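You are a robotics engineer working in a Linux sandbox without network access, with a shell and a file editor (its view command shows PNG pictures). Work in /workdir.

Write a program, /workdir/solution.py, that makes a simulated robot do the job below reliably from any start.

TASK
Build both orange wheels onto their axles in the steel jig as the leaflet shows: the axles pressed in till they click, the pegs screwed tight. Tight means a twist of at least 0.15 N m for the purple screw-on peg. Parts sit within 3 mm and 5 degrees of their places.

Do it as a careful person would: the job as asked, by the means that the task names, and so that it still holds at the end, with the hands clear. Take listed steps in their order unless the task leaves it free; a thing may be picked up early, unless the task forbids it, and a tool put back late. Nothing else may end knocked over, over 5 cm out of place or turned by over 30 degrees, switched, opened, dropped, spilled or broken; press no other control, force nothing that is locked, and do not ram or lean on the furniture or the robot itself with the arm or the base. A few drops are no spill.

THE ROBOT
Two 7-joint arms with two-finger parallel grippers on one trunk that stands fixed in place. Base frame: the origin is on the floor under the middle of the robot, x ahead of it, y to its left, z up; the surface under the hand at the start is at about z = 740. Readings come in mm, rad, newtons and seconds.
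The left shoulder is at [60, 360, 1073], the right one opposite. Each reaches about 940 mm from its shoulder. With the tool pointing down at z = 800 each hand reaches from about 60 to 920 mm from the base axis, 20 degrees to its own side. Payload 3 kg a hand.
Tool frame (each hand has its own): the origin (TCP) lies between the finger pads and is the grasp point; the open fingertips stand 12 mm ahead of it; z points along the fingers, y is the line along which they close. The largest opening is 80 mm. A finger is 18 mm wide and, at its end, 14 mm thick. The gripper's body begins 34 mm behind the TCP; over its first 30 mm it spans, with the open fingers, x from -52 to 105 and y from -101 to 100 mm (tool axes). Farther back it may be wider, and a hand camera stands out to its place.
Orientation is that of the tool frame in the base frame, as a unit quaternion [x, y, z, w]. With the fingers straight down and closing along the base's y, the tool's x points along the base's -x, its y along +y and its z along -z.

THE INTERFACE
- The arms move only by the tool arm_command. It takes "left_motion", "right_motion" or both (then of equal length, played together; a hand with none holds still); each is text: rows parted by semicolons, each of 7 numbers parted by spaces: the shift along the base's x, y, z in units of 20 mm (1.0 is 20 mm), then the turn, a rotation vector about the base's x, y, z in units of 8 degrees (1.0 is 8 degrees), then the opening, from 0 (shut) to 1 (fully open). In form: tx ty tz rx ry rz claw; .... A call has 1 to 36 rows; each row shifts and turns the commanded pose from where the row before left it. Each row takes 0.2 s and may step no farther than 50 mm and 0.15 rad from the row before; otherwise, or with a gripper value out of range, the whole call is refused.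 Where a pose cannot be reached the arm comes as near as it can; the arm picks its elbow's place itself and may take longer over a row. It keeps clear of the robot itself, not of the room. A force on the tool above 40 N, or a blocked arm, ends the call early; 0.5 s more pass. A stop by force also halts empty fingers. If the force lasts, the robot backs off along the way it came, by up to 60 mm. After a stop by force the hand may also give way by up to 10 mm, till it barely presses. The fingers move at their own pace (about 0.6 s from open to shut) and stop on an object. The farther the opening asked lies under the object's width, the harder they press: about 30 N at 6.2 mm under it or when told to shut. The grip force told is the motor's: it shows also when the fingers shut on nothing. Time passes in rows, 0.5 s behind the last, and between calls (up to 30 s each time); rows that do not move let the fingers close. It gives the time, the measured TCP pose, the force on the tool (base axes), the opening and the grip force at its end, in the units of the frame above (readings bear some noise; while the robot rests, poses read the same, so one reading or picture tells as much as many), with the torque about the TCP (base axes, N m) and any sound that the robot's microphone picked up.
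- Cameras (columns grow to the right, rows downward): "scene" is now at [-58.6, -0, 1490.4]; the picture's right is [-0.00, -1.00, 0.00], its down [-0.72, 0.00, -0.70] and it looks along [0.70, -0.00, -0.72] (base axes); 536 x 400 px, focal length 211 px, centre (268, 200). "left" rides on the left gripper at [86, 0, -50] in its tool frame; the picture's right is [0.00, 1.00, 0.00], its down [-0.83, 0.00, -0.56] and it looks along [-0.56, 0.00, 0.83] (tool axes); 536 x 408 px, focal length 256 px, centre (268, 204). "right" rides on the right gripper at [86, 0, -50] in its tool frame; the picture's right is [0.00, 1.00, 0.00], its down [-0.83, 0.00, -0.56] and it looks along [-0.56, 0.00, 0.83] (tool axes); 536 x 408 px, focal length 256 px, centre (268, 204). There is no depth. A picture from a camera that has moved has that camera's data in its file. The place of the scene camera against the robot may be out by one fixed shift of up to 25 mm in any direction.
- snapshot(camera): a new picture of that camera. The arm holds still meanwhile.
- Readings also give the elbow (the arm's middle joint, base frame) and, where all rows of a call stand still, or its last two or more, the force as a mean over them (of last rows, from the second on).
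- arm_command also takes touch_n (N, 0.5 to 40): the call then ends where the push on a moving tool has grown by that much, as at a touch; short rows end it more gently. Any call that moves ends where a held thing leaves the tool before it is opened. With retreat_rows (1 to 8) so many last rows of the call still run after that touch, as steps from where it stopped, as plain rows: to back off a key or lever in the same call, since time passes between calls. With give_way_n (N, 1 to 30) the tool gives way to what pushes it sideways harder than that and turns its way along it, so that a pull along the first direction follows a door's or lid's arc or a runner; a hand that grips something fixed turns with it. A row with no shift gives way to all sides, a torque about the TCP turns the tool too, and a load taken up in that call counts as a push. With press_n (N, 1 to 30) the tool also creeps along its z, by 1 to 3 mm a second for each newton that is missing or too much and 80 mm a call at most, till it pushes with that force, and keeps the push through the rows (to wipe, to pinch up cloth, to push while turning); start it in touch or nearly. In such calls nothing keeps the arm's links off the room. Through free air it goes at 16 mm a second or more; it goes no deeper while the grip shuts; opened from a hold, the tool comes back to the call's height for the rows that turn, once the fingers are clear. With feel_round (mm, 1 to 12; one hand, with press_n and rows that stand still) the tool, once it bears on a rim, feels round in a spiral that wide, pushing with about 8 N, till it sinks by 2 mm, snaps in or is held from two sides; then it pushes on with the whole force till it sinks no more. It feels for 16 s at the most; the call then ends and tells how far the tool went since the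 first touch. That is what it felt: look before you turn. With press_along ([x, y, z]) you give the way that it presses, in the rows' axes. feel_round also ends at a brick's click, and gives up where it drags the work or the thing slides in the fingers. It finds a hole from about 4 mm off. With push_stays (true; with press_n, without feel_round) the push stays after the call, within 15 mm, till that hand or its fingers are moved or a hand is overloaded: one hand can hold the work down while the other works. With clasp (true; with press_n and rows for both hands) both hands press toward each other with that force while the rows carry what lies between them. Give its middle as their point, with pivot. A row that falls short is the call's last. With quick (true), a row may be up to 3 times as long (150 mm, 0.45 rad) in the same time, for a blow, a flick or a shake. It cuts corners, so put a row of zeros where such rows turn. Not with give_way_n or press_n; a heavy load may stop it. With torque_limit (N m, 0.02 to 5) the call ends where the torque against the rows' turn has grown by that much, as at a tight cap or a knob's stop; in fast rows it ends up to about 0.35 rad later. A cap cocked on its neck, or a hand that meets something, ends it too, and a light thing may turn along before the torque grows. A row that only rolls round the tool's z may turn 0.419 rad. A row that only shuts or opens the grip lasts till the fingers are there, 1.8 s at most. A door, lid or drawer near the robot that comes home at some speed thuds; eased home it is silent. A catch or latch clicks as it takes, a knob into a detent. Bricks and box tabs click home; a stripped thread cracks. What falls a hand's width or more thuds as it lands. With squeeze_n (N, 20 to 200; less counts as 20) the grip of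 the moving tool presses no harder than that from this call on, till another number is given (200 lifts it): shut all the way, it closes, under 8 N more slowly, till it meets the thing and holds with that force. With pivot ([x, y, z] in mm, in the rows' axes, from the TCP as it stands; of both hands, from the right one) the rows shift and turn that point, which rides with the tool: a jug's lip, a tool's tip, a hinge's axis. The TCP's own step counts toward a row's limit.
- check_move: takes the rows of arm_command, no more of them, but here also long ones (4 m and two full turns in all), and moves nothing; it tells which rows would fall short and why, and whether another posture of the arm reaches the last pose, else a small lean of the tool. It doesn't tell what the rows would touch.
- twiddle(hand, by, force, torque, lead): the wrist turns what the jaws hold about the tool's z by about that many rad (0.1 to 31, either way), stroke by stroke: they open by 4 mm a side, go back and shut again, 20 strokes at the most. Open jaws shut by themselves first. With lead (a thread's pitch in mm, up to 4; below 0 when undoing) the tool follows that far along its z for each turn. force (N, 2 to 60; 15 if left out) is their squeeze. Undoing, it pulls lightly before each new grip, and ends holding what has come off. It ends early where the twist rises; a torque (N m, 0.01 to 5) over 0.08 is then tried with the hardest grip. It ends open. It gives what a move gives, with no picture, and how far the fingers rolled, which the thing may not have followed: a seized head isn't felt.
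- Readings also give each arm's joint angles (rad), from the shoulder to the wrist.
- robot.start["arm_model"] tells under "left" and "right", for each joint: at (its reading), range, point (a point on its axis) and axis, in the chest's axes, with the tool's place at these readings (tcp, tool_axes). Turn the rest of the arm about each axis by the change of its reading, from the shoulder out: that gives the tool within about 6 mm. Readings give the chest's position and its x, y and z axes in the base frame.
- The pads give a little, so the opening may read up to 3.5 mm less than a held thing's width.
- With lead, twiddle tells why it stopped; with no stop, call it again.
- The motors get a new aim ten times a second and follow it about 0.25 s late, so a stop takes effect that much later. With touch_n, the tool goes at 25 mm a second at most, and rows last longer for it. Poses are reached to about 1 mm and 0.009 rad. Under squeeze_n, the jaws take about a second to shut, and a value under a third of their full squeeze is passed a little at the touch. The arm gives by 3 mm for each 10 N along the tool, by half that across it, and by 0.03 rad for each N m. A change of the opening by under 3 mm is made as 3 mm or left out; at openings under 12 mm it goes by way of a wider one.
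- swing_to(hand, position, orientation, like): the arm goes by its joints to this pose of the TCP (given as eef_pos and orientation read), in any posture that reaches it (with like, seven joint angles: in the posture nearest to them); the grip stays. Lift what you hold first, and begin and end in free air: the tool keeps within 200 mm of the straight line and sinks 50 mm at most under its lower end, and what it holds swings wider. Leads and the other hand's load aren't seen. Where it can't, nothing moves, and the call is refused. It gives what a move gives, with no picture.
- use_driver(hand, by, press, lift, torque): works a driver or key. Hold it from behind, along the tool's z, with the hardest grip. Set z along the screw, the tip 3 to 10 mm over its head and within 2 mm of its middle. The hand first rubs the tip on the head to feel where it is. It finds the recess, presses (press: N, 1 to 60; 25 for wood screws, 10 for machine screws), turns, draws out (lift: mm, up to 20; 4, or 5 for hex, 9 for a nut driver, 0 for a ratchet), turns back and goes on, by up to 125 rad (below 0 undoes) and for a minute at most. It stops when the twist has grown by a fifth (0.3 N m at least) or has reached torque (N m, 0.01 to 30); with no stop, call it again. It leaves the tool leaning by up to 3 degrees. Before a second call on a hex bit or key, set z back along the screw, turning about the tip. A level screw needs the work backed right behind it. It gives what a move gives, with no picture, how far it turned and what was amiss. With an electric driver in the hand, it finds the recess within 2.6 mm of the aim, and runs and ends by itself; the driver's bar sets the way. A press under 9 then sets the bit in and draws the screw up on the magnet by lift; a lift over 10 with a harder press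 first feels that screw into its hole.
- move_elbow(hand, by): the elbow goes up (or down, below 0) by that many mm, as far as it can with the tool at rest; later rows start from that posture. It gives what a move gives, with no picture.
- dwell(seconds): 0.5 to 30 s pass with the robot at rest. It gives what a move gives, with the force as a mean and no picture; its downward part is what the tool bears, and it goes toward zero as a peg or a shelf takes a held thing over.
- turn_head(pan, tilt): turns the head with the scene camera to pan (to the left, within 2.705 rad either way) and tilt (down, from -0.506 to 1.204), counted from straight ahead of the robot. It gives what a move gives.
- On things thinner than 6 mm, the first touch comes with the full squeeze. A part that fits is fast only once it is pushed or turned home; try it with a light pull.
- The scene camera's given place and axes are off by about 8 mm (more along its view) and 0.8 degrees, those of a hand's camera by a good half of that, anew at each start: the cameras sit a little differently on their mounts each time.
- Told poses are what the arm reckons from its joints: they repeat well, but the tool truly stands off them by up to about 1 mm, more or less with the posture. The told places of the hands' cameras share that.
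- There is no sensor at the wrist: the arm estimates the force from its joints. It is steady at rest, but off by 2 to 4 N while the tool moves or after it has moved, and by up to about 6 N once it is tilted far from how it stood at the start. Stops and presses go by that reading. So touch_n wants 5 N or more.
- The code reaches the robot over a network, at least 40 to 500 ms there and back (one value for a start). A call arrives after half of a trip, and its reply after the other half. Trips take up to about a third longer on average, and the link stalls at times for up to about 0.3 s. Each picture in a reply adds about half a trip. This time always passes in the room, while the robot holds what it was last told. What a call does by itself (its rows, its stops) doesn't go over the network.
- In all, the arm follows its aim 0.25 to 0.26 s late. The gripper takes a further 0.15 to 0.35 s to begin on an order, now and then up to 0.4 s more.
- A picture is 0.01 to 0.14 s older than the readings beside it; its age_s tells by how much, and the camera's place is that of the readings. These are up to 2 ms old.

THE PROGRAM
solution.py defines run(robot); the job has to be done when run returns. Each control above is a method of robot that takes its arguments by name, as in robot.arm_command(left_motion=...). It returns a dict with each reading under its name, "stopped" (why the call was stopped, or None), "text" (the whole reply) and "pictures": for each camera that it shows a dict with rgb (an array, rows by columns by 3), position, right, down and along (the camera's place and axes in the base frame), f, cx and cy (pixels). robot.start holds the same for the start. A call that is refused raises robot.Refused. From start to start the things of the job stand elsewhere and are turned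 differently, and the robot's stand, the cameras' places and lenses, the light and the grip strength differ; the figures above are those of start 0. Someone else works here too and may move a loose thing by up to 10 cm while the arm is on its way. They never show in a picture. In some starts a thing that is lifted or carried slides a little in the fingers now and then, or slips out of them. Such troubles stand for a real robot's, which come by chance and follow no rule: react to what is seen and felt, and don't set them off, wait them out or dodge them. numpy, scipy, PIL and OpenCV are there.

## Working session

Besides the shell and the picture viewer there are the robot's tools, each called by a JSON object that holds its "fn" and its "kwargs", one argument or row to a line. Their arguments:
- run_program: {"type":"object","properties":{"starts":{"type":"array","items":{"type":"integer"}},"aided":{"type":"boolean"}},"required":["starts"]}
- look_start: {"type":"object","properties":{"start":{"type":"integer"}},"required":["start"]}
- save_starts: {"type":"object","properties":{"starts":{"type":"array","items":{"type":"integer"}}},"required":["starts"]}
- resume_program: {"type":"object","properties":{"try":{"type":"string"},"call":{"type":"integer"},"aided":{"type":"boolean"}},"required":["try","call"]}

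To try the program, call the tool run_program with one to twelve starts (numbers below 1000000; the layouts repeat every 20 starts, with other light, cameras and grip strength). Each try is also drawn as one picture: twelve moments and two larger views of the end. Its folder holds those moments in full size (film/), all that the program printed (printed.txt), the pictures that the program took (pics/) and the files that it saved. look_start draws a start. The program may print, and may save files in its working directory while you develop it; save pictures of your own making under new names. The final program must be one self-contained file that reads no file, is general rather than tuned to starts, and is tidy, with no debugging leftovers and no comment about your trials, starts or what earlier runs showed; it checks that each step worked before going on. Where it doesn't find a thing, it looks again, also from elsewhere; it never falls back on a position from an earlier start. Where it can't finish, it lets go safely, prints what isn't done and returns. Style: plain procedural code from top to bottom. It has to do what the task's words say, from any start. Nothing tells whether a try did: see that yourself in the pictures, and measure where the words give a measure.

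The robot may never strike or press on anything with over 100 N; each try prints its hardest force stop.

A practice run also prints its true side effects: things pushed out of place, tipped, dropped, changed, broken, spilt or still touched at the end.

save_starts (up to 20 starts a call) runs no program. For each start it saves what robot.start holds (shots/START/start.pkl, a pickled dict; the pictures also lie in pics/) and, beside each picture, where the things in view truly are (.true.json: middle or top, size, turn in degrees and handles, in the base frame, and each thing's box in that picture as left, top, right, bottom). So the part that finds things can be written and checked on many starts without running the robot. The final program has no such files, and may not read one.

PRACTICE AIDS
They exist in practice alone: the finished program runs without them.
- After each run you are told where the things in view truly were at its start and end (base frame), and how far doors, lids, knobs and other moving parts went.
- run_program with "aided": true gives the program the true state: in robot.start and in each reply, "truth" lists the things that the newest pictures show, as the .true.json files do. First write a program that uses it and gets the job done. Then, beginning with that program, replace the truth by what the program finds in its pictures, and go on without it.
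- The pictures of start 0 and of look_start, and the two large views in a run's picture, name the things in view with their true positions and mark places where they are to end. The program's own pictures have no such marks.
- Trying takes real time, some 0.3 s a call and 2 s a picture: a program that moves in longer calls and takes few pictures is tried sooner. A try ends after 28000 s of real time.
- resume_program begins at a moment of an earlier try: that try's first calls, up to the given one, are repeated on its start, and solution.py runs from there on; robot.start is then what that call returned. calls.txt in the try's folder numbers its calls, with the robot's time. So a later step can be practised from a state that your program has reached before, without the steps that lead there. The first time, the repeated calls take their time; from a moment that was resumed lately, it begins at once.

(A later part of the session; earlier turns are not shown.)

```bash
cd /workdir; ls; ls dev runs; sed -n 1,420p dev/main.py
```

```text
aided.py
base.py
crop.py
dev
mont.py
pics
runs
shots
solution.py
start0
tab.py
dev:
cal0.py
col0.py
feat.py
feat_22.pkl
feat_23.pkl
feat_24.pkl
feat_26.pkl
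feat_27.pkl
feat_28.pkl
feat_29.pkl
feat_31.pkl
feat_32.pkl
feat_33.pkl
feat_35.pkl
feat_37.pkl
geo.py
geo2.py
main.py
mk.sh
mount_22.pkl
mount_23.pkl
mount_24.pkl
mount_26.pkl
mount_27.pkl
mount_28.pkl
mount_29.pkl
mount_31.pkl
mount_32.pkl
mount_33.pkl
mount_35.pkl
mount_37.pkl
nom.pkl
pad0.py
pad1.py
pad2.py
pad3.py
ref.pkl
t1.py
t2.py
t3.py
t4.py
t5.py
tail.py
tv.py
v0.py
v1.py
vis.py

runs:
002_start1
003_start0
004_start0
005_start0
006_start0
007_start1
007_start10
007_start5
008_start22
008_start23
008_start24
008_start26
008_start27
008_start28
008_start29
008_start31
008_start32
008_start33
008_start35
008_start37
009_start0
"""Builds both wheels onto their axles in the jig, step by step as the leaflet shows.

Lengths are in mm and angles in rad, in the base frame unless said otherwise.
"""
import itertools

import cv2
import numpy as np
from scipy.optimize import least_squares
from scipy.spatial.transform import Rotation as Rot

X, Y, Z = np.eye(3)
DEG = np.pi / 180
RANDOM = np.random.default_rng(0)

# ---------------------------------------------------------------------------------------------
# The robot
# ---------------------------------------------------------------------------------------------
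SIDE = {"left": 1, "right": -1}
SHOULDER = np.array([60., 360., 1073.])
REACH = 693             # from the shoulder to the wrist
TABLE = 740             # roughly; it is measured later
FINGERTIP = 12          # ahead of the TCP
PALM = 29               # how far behind the TCP the tip of an axle may come
# The hand as boxes (x, |y|, z from and to, in tool axes). The first two move with the opening.
HAND = np.array([
    [-9, 0, -6, 9, 15, 12],             # pads
    [-10, 8, -34, 10, 30, -8],          # fingers
    [-35, 0, -110, 35, 101, -34],       # palm
    [-52, 0, -80, 105, 32, -34],        # camera and its bracket
    [-70, 0, -300, 70, 70, -120],       # wrist
    [9, 0, -34, 38, 8, -16],            # what the camera has to see through
], float)

# ---------------------------------------------------------------------------------------------
# The kit
# ---------------------------------------------------------------------------------------------
BOARD_THICK, PLATE_THICK = 12, 12
SOCKET_DEPTH, HEAD_THICK, HUB_PROUD = 7, 8, 4.2
THREAD_PITCH, THREAD_LEAD_IN = 1.25, 3.5
TWIST = .3              # N m, well over what counts as tight

# Every part is a body of revolution about its middle; its axis points up once it is built in.
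#   size:  radius and half height
#   grip:  width between the pads, and how far under the part's top the TCP goes
#   body:  cylinders as they look (radius, foot, top, cue);  tyre: radii of a torus
#   rings: circles on the faces (radius, height, cue), seen from above if their height is over 0
#   map:   the map of a view that tells the part from what is round it; the cue of an edge
#          is 1 where that map is higher inside the edge, and -1 where it is higher outside
#   sure:  the likeness from which on the part counts as seen
KINDS = {
    "silver axle": dict(size=(6.5, 30.5), grip=(8, 26), map="shine", sure=.25, rings=[],
                        body=[(4, 12, 29.5, 1), (4, -22.5, 12, 0), (6.5, -30.5, -22.5, 0)]),
    "black axle": dict(size=(6.5, 36.5), grip=(8, 26), map="dark", sure=.55, rings=[],
                       body=[(3.8, -28.5, 35, 1), (6.4, -36.5, -28.5, 1)]),
    "gold spacer": dict(size=(8, 4.5), grip=(16, 1), map="gold", sure=.65, body=[(7.7, -4.6, 4.6, 1)],
                        rings=[(4.1, 3.9, 0), (4.1, -3.9, 0)]),
    "red spacer": dict(size=(8, 7.5), grip=(16, 6), map="red", sure=.65, body=[(7.7, -7.6, 7.6, 1)],
                       rings=[(4.1, 6.9, 0), (4.1, -6.9, 0)]),
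    "bearing": dict(size=(11, 3.5), grip=(22, -1), map="blue", sure=.6, body=[(10.8, -3.3, 3.3, 0)],
                    rings=[(9.2, 3.45, 1), (6.05, 3.45, -1), (9.2, -3.45, 1), (6.05, -3.45, -1)]),
    "core tube": dict(size=(6, 5), grip=(12, 2), map="shine", sure=.65, body=[(5.85, -5.2, 5.2, 0)],
                      rings=[(4.1, 4.6, -1), (4.1, -4.6, -1)]),
    "wheel": dict(size=(55, 12), grip=(31, HUB_PROUD - FINGERTIP), map="orange", sure=.65, body=[],
                  tyre=(43, 11.3), rings=[(39.3, 11.8, -1), (39.3, -11.8, -1)]),
    "peg": dict(size=(17.5, 23), grip=(35, 14), map="purple", sure=.65, body=[(17.2, -23, 23, 1)],
                rings=[(13.2, 22.5, 0), (4.5, -23, 0)]),
    "silver socket": dict(size=(13, 9), map="shine", sure=.55, body=[(12.6, -9, 9, 0)], rings=[(6.8, 8.4, -1)]),
    "black socket": dict(size=(13, 9), map="dark", sure=.7, body=[(12.6, -9, 9, 1)], rings=[(6.8, 8.4, 0)]),
    "holder": dict(size=(13, 8), map="shine", sure=.7, body=[(12.4, -8, 8, 0), (4, 8, 52, 0)],
                   rings=[(7.3, 8, -1)]),
    "pin": dict(size=(8, 7)),
    "plate": dict(size=(45, PLATE_THICK / 2)),
}
# How high over the board a thing's middle is while it waits on its pin or stands in its place.
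WAITING = {"wheel": 22, "bearing": 11.5, "gold spacer": 12.5, "red spacer": 15.5, "core tube": 13,
           "holder": 8, "black socket": 21, "silver socket": 21}
# Colours in the plane of log(R/G) and log(B/G), as seen from that of the wood: direction and
# half width in degrees, and the distances between which they fade in.
HUES = {"red": (10, 24, .3, .8), "purple": (74, 28, .2, .7), "blue": (122, 17, .45, .85),
        "orange": (-42, 24, .2, .6), "gold": (-80, 17, .15, .5)}

# ---------------------------------------------------------------------------------------------
# What is known so far
# ---------------------------------------------------------------------------------------------
NOW = {}        # the robot, its newest readings, and how many clicks it has heard
ARMS = {}       # for each hand: the pose and opening last commanded, and the part that it holds
MOUNT = {}      # for each hand: how its camera sits, and how wood looks to it
BOARD = {}      # the board's place, axes and extent, and the first views of it
THINGS = []     # everything found, each with its kind, place and axis


class Trouble(Exception):
    """A step did not go as planned."""


def unit(a):
    return a / np.maximum(np.linalg.norm(a, axis=-1, keepdims=True), 1e-9)


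def ramp(x, zero, one):
    return np.clip((x - zero) / (one - zero), 0, 1)


def wrap(angle):
    return (angle + np.pi) % (2 * np.pi) - np.pi


def apart(a, b):
    """Level distance."""
    return np.linalg.norm(np.subtract(a, b)[..., :2], axis=-1)


def at_height(place, z):
    return np.r_[place[:2], z]


def swing(a, b):
    """The shortest turn that takes direction a to direction b."""
    return Rot.from_rotvec(unit(np.cross(a, b)) * np.arctan2(np.linalg.norm(np.cross(a, b)), a @ b))


def under(kind, upright):
    """How far a part reaches under its middle; upright is the upward part of its axis."""
    level = np.sqrt(np.maximum(1 - upright ** 2, 0))
    if kind == "wheel":
        return KINDS[kind]["tyre"][0] * level + KINDS[kind]["size"][1]
    return np.max([r * level - z * upright for r, *ends, _ in KINDS[kind]["body"] for z in ends], axis=0)


def hull(kind, place, axis):
    """Points on the outside of a thing."""
    radius, half = KINDS[kind]["size"]
    angles = np.linspace(0, 2 * np.pi, 6 + int(radius / 2), endpoint=False)
    rim = np.vstack([np.c_[np.cos(angles), np.sin(angles), 0 * angles] * radius, np.zeros(3)])
    points = np.vstack([rim + Z * z for z in np.linspace(-half, half, 2 + int(half / 10))])
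    return place + swing(Z, axis * (1 if axis[2] > 0 else -1)).apply(points)


def add_thing(kind, place, axis=Z, loose=False):
    THINGS.append(dict(kind=kind, place=place, axis=axis, loose=loose, stack=None, home=place, missed=[]))
    return THINGS[-1]


# ---------------------------------------------------------------------------------------------
# Pictures
# ---------------------------------------------------------------------------------------------
def blur(image, sigma):
    return cv2.GaussianBlur(image, (0, 0), sigma)


def sample(image, pixels):
    return cv2.remap(image, pixels.astype(np.float32), None, cv2.INTER_LINEAR)


def read_picture(hand, picture, tcp, turn, gap):
    """A view: maps of the colours and edges in a picture, with the pose of the hand that took it."""
    logs = np.log(blur(picture["rgb"].astype(np.float32), .7) + 12)
    told = Rot.from_matrix(np.array([picture[k] for k in ("right", "down", "along")]).T)
    mount = MOUNT.setdefault(hand, dict(tcp=told.inv().apply(tcp - picture["position"]), turn=np.zeros(3),
                                        wood=np.median(logs[:220, 100:-100], (0, 1))))
    view = dict(hand=hand, tcp=tcp, turn=turn, gap=gap, told=told, f=picture["f"],
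                centre=np.array([picture["cx"], picture["cy"]]) - .5)
    logs -= mount["wood"]
    red, blue = logs[..., 0] - logs[..., 1], logs[..., 2] - logs[..., 1]
    hue, strength = np.degrees(np.arctan2(blue, red)), np.hypot(red, blue)
    for name, (middle, width, faint, full) in HUES.items():
        view[name] = ramp(abs(hue - middle), width + 4, width - 4) * ramp(strength, faint, full)
    view["shine"] = 1.5 * logs.mean(2)
    view["dark"] = ramp(logs.max(2), -.2, -1.)
    view["odd"] = ramp(abs(view["shine"] - blur(view["shine"], 5)), .15, .45)
    across, down = cv2.Scharr(logs, -1, 1, 0) / 32, cv2.Scharr(logs, -1, 0, 1) / 32
    slope = np.sqrt((across ** 2 + down ** 2).sum(2) + .04 ** 2)
    view["edge"] = np.dstack([(across ** 2 - down ** 2).sum(2), 2 * (across * down).sum(2)])
    view["edge"] /= (slope * (slope + .15))[..., None]
    place_camera(view)
    return view


def place_camera(view):
    """Puts a view's camera where its mount says, and masks the fingers and the picture's border."""
    mount = MOUNT[view["hand"]]
    view["axes"] = (view["told"] * Rot.from_rotvec(mount["turn"])).as_matrix()
    view["eye"] = view["tcp"] - view["axes"] @ mount["tcp"]
    view["free"] = np.pad(np.ones_like(view["dark"][3:-3, 3:-3]), 3)
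    for profile in ([(-1, 11), (15, 11), (-1, -7), (15, -7)], [(8, -6), (17, -6), (21, -27), (33, -27)]):
        for side in (1, -1):
            corners = [(x, side * (view["gap"] / 2 + y), z) for x in (-9, 9) for y, z in profile]
            blot(view["free"], project(view, view["tcp"] + view["turn"].apply(corners)))


def blot(image, pixels):
    cv2.fillConvexPoly(image, cv2.convexHull(np.clip(pixels, -2000, 2000).astype(np.int32)), 0)


def project(view, points):
    seen = (points - view["eye"]) @ view["axes"]
    return seen[..., :2] / np.maximum(seen[..., 2:], 1) * view["f"] + view["centre"]


def cast(view, pixels, height):
    """Where the rays of these pixels come down to that height."""
    rays = np.c_[(pixels - view["centre"]) / view["f"], np.ones(len(pixels))] @ view["axes"].T
    return view["eye"] + rays * (height - view["eye"][2]) / np.minimum(rays[:, 2:], -.01)


def outline(view, kind, places, axes):
    """For each pose of a part: pixels on its edges, their outward normals, whether they show, their cues."""
    shape = KINDS[kind]
    height = ((view["eye"] - places) * axes).sum(1, keepdims=True)
    front = view["eye"] - places - height * axes
    far = np.linalg.norm(front, axis=1, keepdims=True) + 1e-9
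    frames = np.stack([front / far, np.cross(axes, front / far), axes], 1)
    angles = np.linspace(0, 2 * np.pi, 48 if kind == "wheel" else 24, endpoint=False)
    curves = []

    def pixels(r, angle, z):
        local = np.stack(np.broadcast_arrays(r * np.cos(angle), r * np.sin(angle), z), -1)
        return project(view, places[:, None] + local @ frames)

    def add(points, along, inside, shows, cue):
        normals = along[..., ::-1] * (1, -1)
        normals *= np.sign((normals * (points - inside)).sum(-1, keepdims=True))
        curves.append((points, normals, *np.broadcast_arrays(shows, cue, points[..., 0])[:2]))

    def add_circle(r, z, shows, cue):
        points = pixels(r, angles, z)
        add(points, (np.roll(points, -1, 1) - np.roll(points, 1, 1)) / 2, points.mean(1, keepdims=True), shows, cue)

    for r, foot, top, cue in shape["body"]:
        near = far * np.cos(angles) > r
        for z, facing in ((foot, height < foot), (top, height > top)):
            if sum(z in ends and wide >= r for wide, *ends, _ in shape["body"]) == 1:
                add_circle(r, z, near | facing, (near ^ facing) * cue)
        levels = np.linspace(foot, top, 2 * int(np.clip(2 * (top - foot) / r, 4, 16)) + 1)[1::2]
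        for angle in np.arccos(np.minimum(r / far, 1)) * [[[1]], [[-1]]]:
            points = pixels(r, angle, levels)
            add(points, np.gradient(points, axis=1), pixels(0, angle, levels), far > r, cue)
    for r, z, cue in shape["rings"]:
        add_circle(r, z, (height - z) * z > 0, cue)
    if kind == "wheel":
        r, thick = shape["tyre"]
        out, up = far * np.cos(angles) - r, abs(height)
        graze = np.arctan2(up, out) - np.arccos(np.minimum(thick / np.hypot(out, up), 1))
        add_circle(r + thick * np.cos(graze), thick * np.sin(graze) * np.sign(height), True, 1)
    return [np.concatenate(column, 1) for column in zip(*curves)]


def likeness(views, kind, places, axes=Z):
    """How well the views bear out a part at each of these poses: 0 not at all, over 1 very well."""
    places, axes = np.broadcast_arrays(np.atleast_2d(places), axes)
    if len(places) > 300:
        return np.concatenate([likeness(views, kind, places[k:k + 300], axes[k:k + 300])
                               for k in range(0, len(places), 300)])
    total, seen = np.zeros((2, len(places)))
    for view in views:
        some = (abs(project(view, places) - view["centre"]) < view["centre"] + 10).all(1)
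        if not some.any():
            continue
        points, normals, shows, cues = outline(view, kind, places[some], axes[some])
        length = np.linalg.norm(normals, axis=-1) * shows + 1e-9
        weight = length * sample(view["free"], points)
        normals = unit(normals)
        nx, ny = normals[..., 0], normals[..., 1]
        edge = sample(view["edge"], points)
        edge = edge[..., 0] * (nx * nx - ny * ny) + edge[..., 1] * 2 * nx * ny
        image = view[KINDS[kind]["map"]]
        step = np.tanh(sum(sample(image, points - k * normals) - sample(image, points + k * normals)
                           for k in (1, 2)) / 2)
        total[some] += (edge * weight).sum(1) / length.sum(1)
        total[some] += (step * weight * cues).sum(1) / ((length * abs(cues)).sum(1) + 1)
        seen[some] += weight.sum(1) / length.sum(1)
    return total / np.maximum(seen, .6 * min(len(views), 2))


def climb(score, seeds, spread, count=64, rounds=9):
    """Random search for the highest score, from the best of the seeds on. Gives the point and its score."""
    best = np.atleast_2d(seeds).astype(float)
    best = best[np.argsort(-score(best))[:3]]
    middle, shape = best[0], np.diag(spread).astype(float)
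    for k in range(rounds):
        tried = np.vstack([best, middle + RANDOM.normal(size=(count * (1 if k else 3), len(middle))) @ shape.T])
        scores = score(tried)
        elite = tried[np.argsort(-scores)[:count // 8]]
        best, middle = elite[:3], elite.mean(0)
        shape = np.linalg.cholesky(np.cov(elite.T) + .15 * shape @ shape.T + 1e-12 * np.eye(len(middle)))
    return best[0], scores.max()


# ---------------------------------------------------------------------------------------------
# Finding things in views
# ---------------------------------------------------------------------------------------------
def is_taken(places, but=None):
    """Whether a known part stands at these places already."""
    taken = np.zeros(len(places), bool)
    for thing in THINGS:
        if thing is not but and "map" in KINDS[thing["kind"]]:
            taken |= apart(places, thing["place"]) < KINDS[thing["kind"]]["size"][0] + 3
    return taken


def spot(views, kind, height, most):
    """The places of upright things with their middle at that height, the likeliest first."""
    radius, sure = KINDS[kind]["size"][0], KINDS[kind]["sure"]
    pitch = 1.2 + radius / 25
    seeds = []
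    for view in views:
        hint = blur(view[KINDS[kind]["map"].replace("shine", "odd")], radius * .7) * view["free"]
        places = cast(view, np.argwhere(hint[::2, ::2] > .08)[:, ::-1] * 2., height)
        seeds.append(places[apart(places, view["eye"]) < 1.9 * (view["eye"][2] - height)])
    seeds = np.unique(np.round(np.vstack(seeds) / pitch), axis=0) * (pitch, pitch, 0) + Z * height
    seeds = seeds[~is_taken(seeds)]
    scores, found = likeness(views, kind, seeds), []
    while len(found) < most + 2 and scores.max(initial=0) > sure / 2:
        found.append(fit_level(views, kind, seeds[scores.argmax()], pitch / 2))
        scores[apart(seeds, seeds[scores.argmax()]) < 2 * radius + 5] = 0
    return [place for place, score in sorted(found, key=lambda f: -f[1]) if score > sure][:most]


def fit_level(views, kind, place, spread):
    """The best place at the same height for an upright thing, and its likeness there."""
    shift, score = climb(lambda xy: likeness(views, kind, place + xy @ [X, Y]),
                         RANDOM.normal(size=(int(10 + 60 * spread ** 2), 2)) * spread, (.7, .7), 32, 6)
    return place + shift @ [X, Y], score


def fit_pose(views, kind, places, axes):
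    """The best pose of a part that rests anyhow, from these guesses on: place, axis and likeness."""
    floors = BOARD["place"][2] + np.array([-BOARD_THICK, 0, PLATE_THICK])

    def score(poses):
        upright = unit(poses[:, 3:])[:, 2]
        foot = poses[:, 2] - under(kind, upright)
        square = np.exp(-(np.sin(2 * np.arccos(np.clip(upright, -1, 1))) / .15) ** 2)
        resting = np.exp(-(abs(foot[:, None] - floors).min(1) / 1.5) ** 2)
        return (likeness(views, kind, poses[:, :3], unit(poses[:, 3:])) + .04 * (square + resting - 2)
                - ramp(foot, floors[0] - 2, floors[0] - 20))

    pose, best = climb(score, np.c_[places, axes], (1.5, 1.5, 1.5, .07, .07, .07), 96, 12)
    place, axis = pose[:3], unit(pose[3:])
    if score(np.r_[place, -axis][None])[0] > best + 1e-6 or (is_two_sided(kind) and axis[2] < 0):
        axis = -axis
    return place, Z if axis[2] > np.cos(4 * DEG) and kind != "wheel" else axis, best


def is_two_sided(kind):
    return kind != "peg" and "axle" not in kind


def blobs(view, part):
    """Pixels where something like that part shows, and where nothing known explains it."""
    kind, board = part["kind"], BOARD["place"][2]
    name = KINDS[kind]["map"].replace("shine", "odd")
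    pixels = np.indices(view[name].shape)[::-1].reshape(2, -1).T
    ground = cast(view, pixels, board).reshape(view[name].shape + (3,))
    hint = (view[name] * view["free"] * (apart(ground, view["eye"]) < 1.9 * (view["eye"][2] - board)))
    if name not in HUES:
        before = min(BOARD["views"], key=lambda old: np.linalg.norm(old["eye"] - view["eye"]))
        hint *= 1 - sample(cv2.dilate(before[name] * before["free"], np.ones((5, 5))), project(before, ground))
    for thing in THINGS:
        if thing is not part and (thing["kind"] == kind or (thing["kind"] == "pin" and name not in HUES)):
            blot(hint, project(view, hull(thing["kind"], np.zeros(3), thing["axis"]) * 1.2 + thing["place"]))
    wide = KINDS[kind]["size"][0] * view["f"] / (view["eye"][2] - board)
    hint = blur(hint, .7 * wide)
    peaks = np.argwhere((hint > .04) & (hint == cv2.dilate(hint, np.ones((2 * int(wide) + 9,) * 2))))
    return sorted(peaks[:, ::-1], key=lambda p: -hint[p[1], p[0]])[:4]


def find_loose(views, part):
    """The likeliest pose of a part anywhere in the newest of the views: place, axis and likeness."""
    kind, count = part["kind"], 1500
    radius, half = KINDS[kind]["size"]
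    best = (part["place"], part["axis"], 0)
    tilts = {"wheel": [0, 15], "peg": [0, 90, 180]}.get(kind, [0, 30, 90])
    for pixel, tilt in itertools.product(blobs(views[-1], part), tilts):
        tilt = (tilt + RANDOM.normal(size=count) * (10 if tilt % 90 else 2)) * DEG
        way = RANDOM.uniform(0, 2 * np.pi, count)
        axes = np.c_[np.sin(tilt) * np.cos(way), np.sin(tilt) * np.sin(way), np.cos(tilt)]
        heights = BOARD["place"][2] + RANDOM.choice([-BOARD_THICK, 0, PLATE_THICK], count) + under(kind, axes[:, 2])
        places = cast(views[-1], pixel[None], heights[:, None]) + RANDOM.normal(size=(count, 2)) @ [X, Y] * (2 + radius / 8)
        places += axes * (1, 1, 0) * RANDOM.uniform(-1, 1, (count, 1)) * max(0, half - 1.5 * radius)
        found = fit_pose(views, kind, places, axes)
        twins = [thing["place"] for thing in THINGS if thing is not part and thing["kind"] == kind]
        if found[2] > best[2] and all(np.linalg.norm(found[0] - place) > 1.5 * radius for place in twins + part["missed"]):
            best = found
    return best


def find_pads(views):
    """Sets where a hand's camera sits, from the dark finger pads in its views."""
    # Edges of a pad (y counts from its face): from, to, and a step from the dark side to the light one.
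    edges = np.array([[(8.1, 9.5, -5.7), (8.1, 9.5, 10), (0, .5, 0)],
                      [(-8.1, 8.05, -5.7), (8.1, 8.05, -5.7), (0, .6, 0)],
                      [(8.1, 1, 10), (8.1, 9.5, 10), (0, 0, .6)],
                      [(-8.1, 1, -5.7), (-8.1, 8, -5.7), (0, 0, -.5)]])
    along = np.linspace(.08, .92, 8)[:, None, None]

    def shade(view, tcps, side, step):
        points = edges[:, 0] * (1 - along) + edges[:, 1] * along + step * edges[:, 2] + Y * view["gap"] / 2
        seen = tcps[:, None] + view["turn"].apply(points.reshape(-1, 3) * (1, side, 1)) @ view["axes"]
        return sample(view["shine"], seen[..., :2] / seen[..., 2:] * view["f"] + view["centre"])

    def contrast(tcps, step):
        return sum(np.tanh((shade(view, tcps, side, step) - shade(view, tcps, side, -step)) / 2).mean(1)
                   for view in views for side in (1, -1))

    mount = MOUNT[views[0]["hand"]]
    seeds = np.vstack([mount["tcp"], mount["tcp"] + RANDOM.normal(size=(12000, 3)) * (5, 5, 10)])
    rough, _ = climb(lambda tcps: contrast(tcps, 3), seeds, (1, 1, 2))
    mount["tcp"], _ = climb(lambda tcps: contrast(tcps, 1), rough, (.7, .7, 1.5), 96, 12)
    for view in views:
        place_camera(view)


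def calibrate(views, board):
    """Turns a hand's camera till its views agree on where the coloured parts are. Gives the board's height."""
    mount = MOUNT[views[0]["hand"]]
    find_pads(views)
    marks = [(view, kind, place, project(view, place[None])) for view in views
             for kind in ("bearing", "gold spacer", "red spacer", "wheel")
```

```bash
cd /workdir; sed -n 420,800p dev/main.py
```

```text
             for kind in ("bearing", "gold spacer", "red spacer", "wheel")
             for place in spot([view], kind, board + WAITING[kind], 2)]
    same = np.array([[a[1] == b[1] and apart(a[2], b[2]) < 20 for b in marks] for a in marks], float)
    if same.sum() < len(marks) + 8:
        raise Trouble("too few parts show to set the camera by")

    def misfit(x):
        mount["turn"] = x[:3]
        for view in views:
            place_camera(view)
        places = np.vstack([cast(view, pixel, x[3] + WAITING[kind]) for view, kind, _, pixel in marks])
        far = np.linalg.norm(places - [mark[0]["eye"] for mark in marks], axis=1, keepdims=True)
        scatter = (places - same @ places / same.sum(1, keepdims=True)) * 180 / far
        return np.r_[scatter.ravel(), x[:3] * 25, (x[3] - board) / 20]

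    best = least_squares(misfit, np.r_[mount["turn"], board], loss="soft_l1", f_scale=.3, x_scale=(.01, .01, .01, 1)).x
    misfit(best)
    return best[3]


# ---------------------------------------------------------------------------------------------
# Moving
# ---------------------------------------------------------------------------------------------
def reading(hand, name):
    return np.array(NOW["readings"][f"{hand}_{name}"], float)


def pose_of(hand):
    return reading(hand, "eef_pos"), Rot.from_quat(reading(hand, "orientation"))


def note(reply):
    """Keeps the readings of a reply. Gives why the call was stopped, or an empty text."""
    NOW["readings"] = reply
    NOW["clicks"] += any(word in str(reply.get("heard")) for word in ("snap", "click"))
    return reply["stopped"] or ""


def look(hand):
    picture = NOW["robot"].snapshot(camera=hand)["pictures"][hand]
    return read_picture(hand, picture, *pose_of(hand), reading(hand, "finger_gap"))


def pointing(yaw, lean=0):
    """Fingers down, turned by yaw about the vertical; the hand leans to its camera's side."""
    return Rot.from_euler("yz", (np.pi - lean, yaw))


def outward(hand, place):
    """The direction from the shoulder to a place, as a yaw."""
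    return np.arctan2(place[1] - SHOULDER[1] * SIDE[hand], place[0] - SHOULDER[0])


def unfold(hand, place, turn):
    """A pose as seven numbers: place, tilt as a rotation vector, and yaw within the range of the wrist."""
    tilt = swing(-Z, turn.apply(Z))
    closing = (tilt.inv() * turn).apply(Y)
    middle = outward(hand, place) - SIDE[hand] * 45 * DEG
    return np.r_[place, tilt.as_rotvec(), middle + wrap(np.arctan2(-closing[0], closing[1]) - middle)]


def move(hand, poses, step=45, rest=0, **guard):
    """Goes through poses (place, turn, opening). Gives why it was stopped, or an empty text."""
    arm, rows, length = ARMS[hand], [], 0
    for place, turn, gap in poses:
        start, end = unfold(hand, arm["place"], arm["turn"]), unfold(hand, place, turn)
        shift, tilt, yaw = np.split(end - start, [3, 6])
        count = int(max(np.linalg.norm(shift) / step, (np.linalg.norm(tilt) + abs(yaw[0])) / .14)) + 1
        way = np.linspace(start, end, count + 1)
        turns = Rot.from_rotvec(way[:, 3:6]) * Rot.from_rotvec(way[:, 6:] * Z) * pointing(0)
        rows += [np.r_[shift / count / 20, spin / (8 * DEG), gap / 80] for spin in (turns[1:] * turns[:-1].inv()).as_rotvec()]
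        length += np.linalg.norm(shift)
        arm.update(place=np.array(place, float), turn=turn, gap=gap, parked=False)
    rows += [np.r_[np.zeros(6), arm["gap"] / 80]] * rest
    for k in range(0, len(rows), 36):
        text = "; ".join(" ".join(f"{value:.5f}" for value in row) for row in rows[k:k + 36])
        stopped = note(NOW["robot"].arm_command(**{f"{hand}_motion": text}, **guard))
        if stopped:
            break
    if stopped or "press_n" in guard:
        forget_aim(hand)
    elif length > 10 and not guard:
        correct_aim(hand)
    if arm["load"] and ("left the tool" in stopped or reading(hand, "finger_gap") < 3):
        arm["load"]["part"].update(place=arm["place"], lost=True)
        arm["load"] = None
        raise Trouble("it slipped out of the fingers")
    return stopped


def forget_aim(hand):
    """After a stop or a press, only the measured pose tells what is commanded."""
    place, turn = pose_of(hand)
    ARMS[hand].update(place=place, turn=turn, trust=0)


def correct_aim(hand):
    """Rows count from the commanded pose, so each free move is used to know that one better."""
    arm = ARMS[hand]
    place, turn = pose_of(hand)
    arm["short"] = np.linalg.norm(place - arm["place"]) if arm["trust"] else 0
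    arm["trust"] = 1 if arm["short"] > 3 else min(arm["trust"] + 1, 10)
    arm["place"] = arm["place"] + (place - arm["place"]) / arm["trust"]
    arm["turn"] = Rot.from_rotvec((turn * arm["turn"].inv()).as_rotvec() / arm["trust"]) * arm["turn"]


def shift(hand, by, **how):
    arm = ARMS[hand]
    return move(hand, [(arm["place"] + by, arm["turn"], arm["gap"])], **how)


def set_jaws(hand, gap):
    ARMS[hand]["gap"] = gap
    shift(hand, 0)


def press(hand, force, **how):
    """Pushes straight down, then takes the push off again."""
    move(hand, [], rest=2 if how else 5, press_n=force, press_along=[0, 0, -1], **how)
    shift(hand, Z * (0 if how else .4 * force))
    forget_aim(hand)


def boxes(gap):
    spread = np.zeros_like(HAND)
    spread[:2, [1, 4]] = gap / 2
    return HAND + spread


def corners(gap):
    return np.array([(box[x], side * box[4], box[z]) for box in boxes(gap)[:-1]
                     for x in (0, 3) for side in (1, -1) for z in (2, 5)])


def obstacles(part=None, stack=None):
    """Points on all known things but that part and what belongs to that stack."""
    return np.vstack([np.zeros(3)] + [hull(thing["kind"], thing["place"], thing["axis"]) for thing in THINGS
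                                      if thing is not part and not thing.get("lost")
                                      and (stack is None or thing["stack"] is not stack)])


def travel(hand, place, turn, gap=None, rest=2):
    """Goes up, across over everything on the way, and down to a pose."""
    arm, load = ARMS[hand], ARMS[hand]["load"]
    gap = arm["gap"] if gap is None else gap
    points = obstacles(load and load["part"])
    outside = corners(gap)
    if load:
        outside = np.vstack([outside, hull(load["part"]["kind"], load["place"], load["axis"])])
    for margin in (15, 60):
        way = np.linspace(arm["place"], place, 20)
        tops = points[apart(points[:, None], way).min(1) < 125, 2]
        hang = max(-posture.apply(outside)[:, 2].min() for posture in (arm["turn"], turn))
        height = max(arm["place"][2], place[2], tops.max(initial=TABLE + 50) + hang + margin)
        poses = [(at_height(arm["place"], height), arm["turn"], arm["gap"]), (at_height(place, height), turn, gap),
                 (place, turn, gap)]
        if not move(hand, poses, 35 if load else 45, rest) and arm["short"] < 6:
            return
    raise Trouble("the arm does not get there")


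def make_room(hand):
    """Sends the other hand to its own side."""
    for other in SIDE:
        if other != hand and not ARMS[other]["parked"]:
            travel(other, *by_board(other, -170, 320, 170), rest=0)
            ARMS[other]["parked"] = True


def by_board(hand, ahead, aside, up, yaw=0, lean=0):
    """A pose given from midway between the wheels, mirrored for the right hand; angles in degrees."""
    return (BOARD["place"] + np.array([ahead, aside * SIDE[hand], up]) @ BOARD["axes"],
            pointing(BOARD["yaw"] + yaw * DEG * SIDE[hand], lean * DEG))


def awkwardness(hand, place, turn, gap, points):
    """What speaks against a pose: reach, the twist of the wrist, nearness to things and to what is not known."""
    fingers = turn.apply(Z)
    wrist = place - 207 * fingers - SHOULDER * (1, SIDE[hand], 1)
    stretch = np.linalg.norm(wrist - 88 * unit(wrist - fingers * (wrist @ fingers)))
    twist = (unfold(hand, place, turn)[6] - outward(hand, place)) / DEG
    cost = 10 * max(0, stretch - REACH) + abs(twist) / 15 + 10 * max(0, abs(twist + 45 * SIDE[hand]) - 148)

    local = turn.inv().apply(points - place)
    local[:, 1] = abs(local[:, 1])
    low, high = np.split(boxes(gap)[:, None], 2, axis=2)
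    cost += 5 * max(0, 8 - np.maximum(low - local, local - high).max(2).min())

    body = (place + turn.apply(corners(gap)[16:]) - BOARD["place"]) @ BOARD["axes"].T
    beyond = np.c_[body[:, :2] - BOARD["high"], BOARD["low"] - body[:, :2]]
    over = body[:, 2] + BOARD_THICK * (beyond.min(0).max() > 0)
    return cost + 10 * max(0, 4 - over.min()) + .25 * max(0, (beyond[:, [0, 1, 3]].max(1) - np.minimum(.7 * over, 110)).max())


# ---------------------------------------------------------------------------------------------
# Looking round
# ---------------------------------------------------------------------------------------------
# Poses to look from, as by_board takes them. The further ones are for what the first do not show.
FIRST_LOOKS = [(-270, 230, 240, 0, -15), (-150, 270, 190), (-90, 60, 150, -10), (-100, 250, 135, -50), (-90, 300, 140, 40)]
FURTHER_LOOKS = [(-130, 0, 260), (-20, 150, 200, 0, 10), (-50, 400, 230), (-220, 400, 200, 30), (-260, 30, 170, -40, -15),
                 (-150, 200, 160, 70), (-30, 300, 300, -20, 10)]


def find_board():
    """Finds the board by the two wheels on it, from high up."""
    wheels = []
    for ahead, aside in ((540, 230), (660, 300), (460, 380)):
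        for hand in SIDE:
            travel(hand, np.array([ahead, aside * SIDE[hand], TABLE + 350.]), pointing(0), 80)
            view = look(hand)
            find_pads([view])
            wheels += spot([view], "wheel", TABLE + BOARD_THICK + WAITING["wheel"], 2)
        wheels.sort(key=lambda place: place[1])
        if wheels and apart(wheels[0], wheels[-1]) > 200:
            left = unit(wheels[-1] - wheels[0])
            BOARD.update(place=at_height((wheels[0] + wheels[-1]) / 2, TABLE + BOARD_THICK),
                         axes=np.array([np.cross(left, Z), left, Z]), yaw=np.arctan2(-left[0], left[1]))
            return
    raise Trouble("the wheels are not to be seen")


def look_from(hand, where):
    make_room(hand)
    travel(hand, *by_board(hand, *where), 80)
    return look(hand)


def take_stock():
    """Sets both cameras, and finds all parts and the jig."""
    views, heights = [], []
    for hand in SIDE:
        own = [look_from(hand, where) for where in FIRST_LOOKS]
        heights.append(calibrate(own, calibrate(own, BOARD["place"][2])))
        views += own
    BOARD.update(place=at_height(BOARD["place"], np.mean(heights)), views=views)

    further = [(hand, where) for where in FURTHER_LOOKS for hand in SIDE]
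    for kind, count in (("wheel", 2), ("bearing", 4), ("gold spacer", 2), ("red spacer", 2), ("peg", 2),
                        ("black socket", 1), ("holder", 2), ("silver socket", 1), ("core tube", 2)):
        add_found(views, kind, count)
        while len(all_of(kind)) < count:
            if not further:
                raise Trouble(f"a {kind} is not to be seen")
            views.append(look_from(*further.pop(0)))
            add_found(views, kind, count)

    for thing in THINGS[:]:
        if "grip" in KINDS[thing["kind"]] and not thing["loose"]:
            add_thing("pin", at_height(thing["place"], BOARD["place"][2] + KINDS["pin"]["size"][1]))
    silver, black = all_of("silver socket")[0]["place"], all_of("black socket")[0]["place"]
    for share in np.linspace(-.2, 1.2, 8):
        add_thing("plate", at_height(silver + share * (black - silver), BOARD["place"][2] + PLATE_THICK / 2))

    def standing(kind, holder):
        return at_height(holder["place"], BOARD["place"][2] + KINDS[kind]["size"][1])

    holders = sorted(all_of("holder"), key=lambda holder: likeness(views, "black axle", standing("black axle", holder))[0])
    for kind, holder in zip(("silver axle", "black axle"), holders):
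        add_thing(kind, standing(kind, holder))
    laid_out = (np.array([thing["place"] for thing in THINGS if not thing["loose"]]) - BOARD["place"]) @ BOARD["axes"].T
    BOARD.update(low=laid_out.min(0)[:2] - 55, high=laid_out.max(0)[:2] + 55)


def all_of(kind):
    return [thing for thing in THINGS if thing["kind"] == kind]


def add_found(views, kind, count):
    """Adds the things of a kind that show in the views, up to that many in all."""
    if kind in WAITING:
        for place in spot(views, kind, BOARD["place"][2] + WAITING[kind], count - len(all_of(kind))):
            add_thing(kind, place)
        return
    for view in views * count:
        if len(all_of(kind)) < count:
            part = add_thing(kind, np.zeros(3), loose=True)
            others = [other for other in views if other is not view and other["hand"] == view["hand"]]
            part["place"], part["axis"], score = find_loose(others + [view], part)
            if score < KINDS[kind]["sure"]:
                THINGS.pop()


def seek(part):
    """Looks for a part that is not where it was, from the nearest places first."""
    kind, views = part["kind"], []
    looks = [(hand, where) for where in FIRST_LOOKS + FURTHER_LOOKS for hand in SIDE]
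    looks.sort(key=lambda one: apart(by_board(one[0], *one[1])[0], part["place"]) + 150 * (one[1] in FURTHER_LOOKS))
    for hand, where in looks:
        views = views[-2:] + [look_from(hand, where)]
        back, score = fit_level(views, kind, part["home"], 1)
        tried = any(apart(back, place) < 5 for place in part["missed"])
        place, axis, score = max(find_loose(views, part), (back, Z, 0 if tried else score), key=lambda found: found[2])
        if score > KINDS[kind]["sure"] * (1.4 if len(views) < 2 else 1.15):
            part.update(place=place, axis=axis, loose=True, lost=False)
            return
    raise Trouble("it is not to be seen")


def bare_places(hand):
    """Places in front of the board where the table shows bare."""
    places, points = [], obstacles(ARMS[hand]["load"]["part"])
    for ahead, aside in itertools.product((-90, -125), (60, 130, 200, 270)):
        place = by_board(hand, BOARD["low"][0] + ahead, aside, -BOARD_THICK)[0]
        patch = place + np.moveaxis(np.mgrid[-60:61:3, -60:61:3], 0, -1) @ [X, Y]
        shows = max((sample(view["free"] * (1 - view["odd"]), project(view, patch)).mean() for view in BOARD["views"]))
        if shows > .97 and apart(points, place).min() > 80:
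            places.append(place)
    return places


# ---------------------------------------------------------------------------------------------
# Picking up and setting down
# ---------------------------------------------------------------------------------------------
def is_upright(part):
    return part["axis"][2] > .7


def opening(kind):
    return KINDS[kind]["grip"][0] + (5 if kind == "wheel" else 12)


def grip_pose(part, yaw, lean, higher):
    """The pose that grips a part across its axis, as deep as what it rests on allows."""
    kind, axis = part["kind"], part["axis"]
    along = KINDS[kind]["size"][1] - KINDS[kind]["grip"][1] + higher
    closing = pointing(yaw).apply(Y)
    if abs(axis[2]) > .7:
        up = axis * np.sign(axis[2])
        closing, place = unit(closing - up * (closing @ up)), part["place"] + up * along
    else:
        up, across = Z, unit(np.cross(axis, Z))
        closing = across if across @ closing > 0 else -across
        place = part["place"] + axis * (0 if is_two_sided(kind) else along + 3)
    fingers = Rot.from_rotvec(-lean * closing).apply(-up)
    if kind == "wheel":
        floor = place @ up - FINGERTIP
    elif part["loose"]:
        floor = part["place"] @ up - under(kind, axis @ up) + .8
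    else:
        floor = BOARD["place"][2] + 2.5
    place = place + up * max(0, floor + FINGERTIP * np.cos(lean) + HAND[0, 3] * abs(np.sin(lean)) - place @ up)
    return place, Rot.from_matrix(np.c_[np.cross(closing, fingers), closing, fingers])


def plan_grip(hand, part, stack):
    """The best yaw, lean and height of a grip. A lying part is taken so that it can be stood up."""
    kind, points = part["kind"], obstacles(part)
    points = np.vstack([np.zeros(3), points[apart(points, part["place"]) < 220]])
    leans = np.array([0, 4, 8, 12, 16, 20, 24, -8, -16, -24, -32, -40]) * DEG
    goal = stack["place"] + Z * 35
    onward = {lean: abs(lean) / DEG + awkwardness(hand, goal, pointing(outward(hand, goal) + np.pi * (lean < 0), lean),
                                                 0, np.zeros((1, 3))) for lean in leans}

    def cost(grip):
        place, turn = grip_pose(part, *grip)
        held = turn.inv().apply(part["axis"])
        slants = np.arctan2([held[0], -held[0]], [-held[2], held[2]])[:1 + is_two_sided(kind)] / DEG
        later = onward[grip[1]] if is_upright(part) else (abs(slants) + 35 * (slants < 0)).min() / 2
        return awkwardness(hand, place, turn, opening(kind), points) + later + grip[2] / 2

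    yaws = outward(hand, part["place"]) + np.arange(0, 360, 15) * DEG
    return min(itertools.product(yaws, leans, (0, 6, 12) if "axle" in kind else (0,)), key=cost)


def locate(views, part):
    """Corrects a part's pose from near views. Gives how far off it was."""
    kind, axis = part["kind"], Z
    if part["loose"]:
        place, axis, score = fit_pose(views, kind, part["place"] + RANDOM.normal(size=(1200, 3)) * np.linspace(0, 5, 1200)[:, None],
                                      part["axis"] + RANDOM.normal(size=(1200, 3)) * np.linspace(0, .15, 1200)[:, None])
    else:
        kind = "holder" if "axle" in kind else kind
        place, score = fit_level(views, kind, at_height(part["place"], BOARD["place"][2] + WAITING[kind]), 2.5)
        place = at_height(place, part["place"][2])
    if score < KINDS[kind]["sure"]:
        part["lost"] = True
        part["missed"].append(part["place"])
        raise Trouble("it is not where it was")
    off = np.linalg.norm(place - part["place"]) + 20 * np.linalg.norm(np.cross(axis, part["axis"]))
    part.update(place=place, axis=axis)
    return off
```

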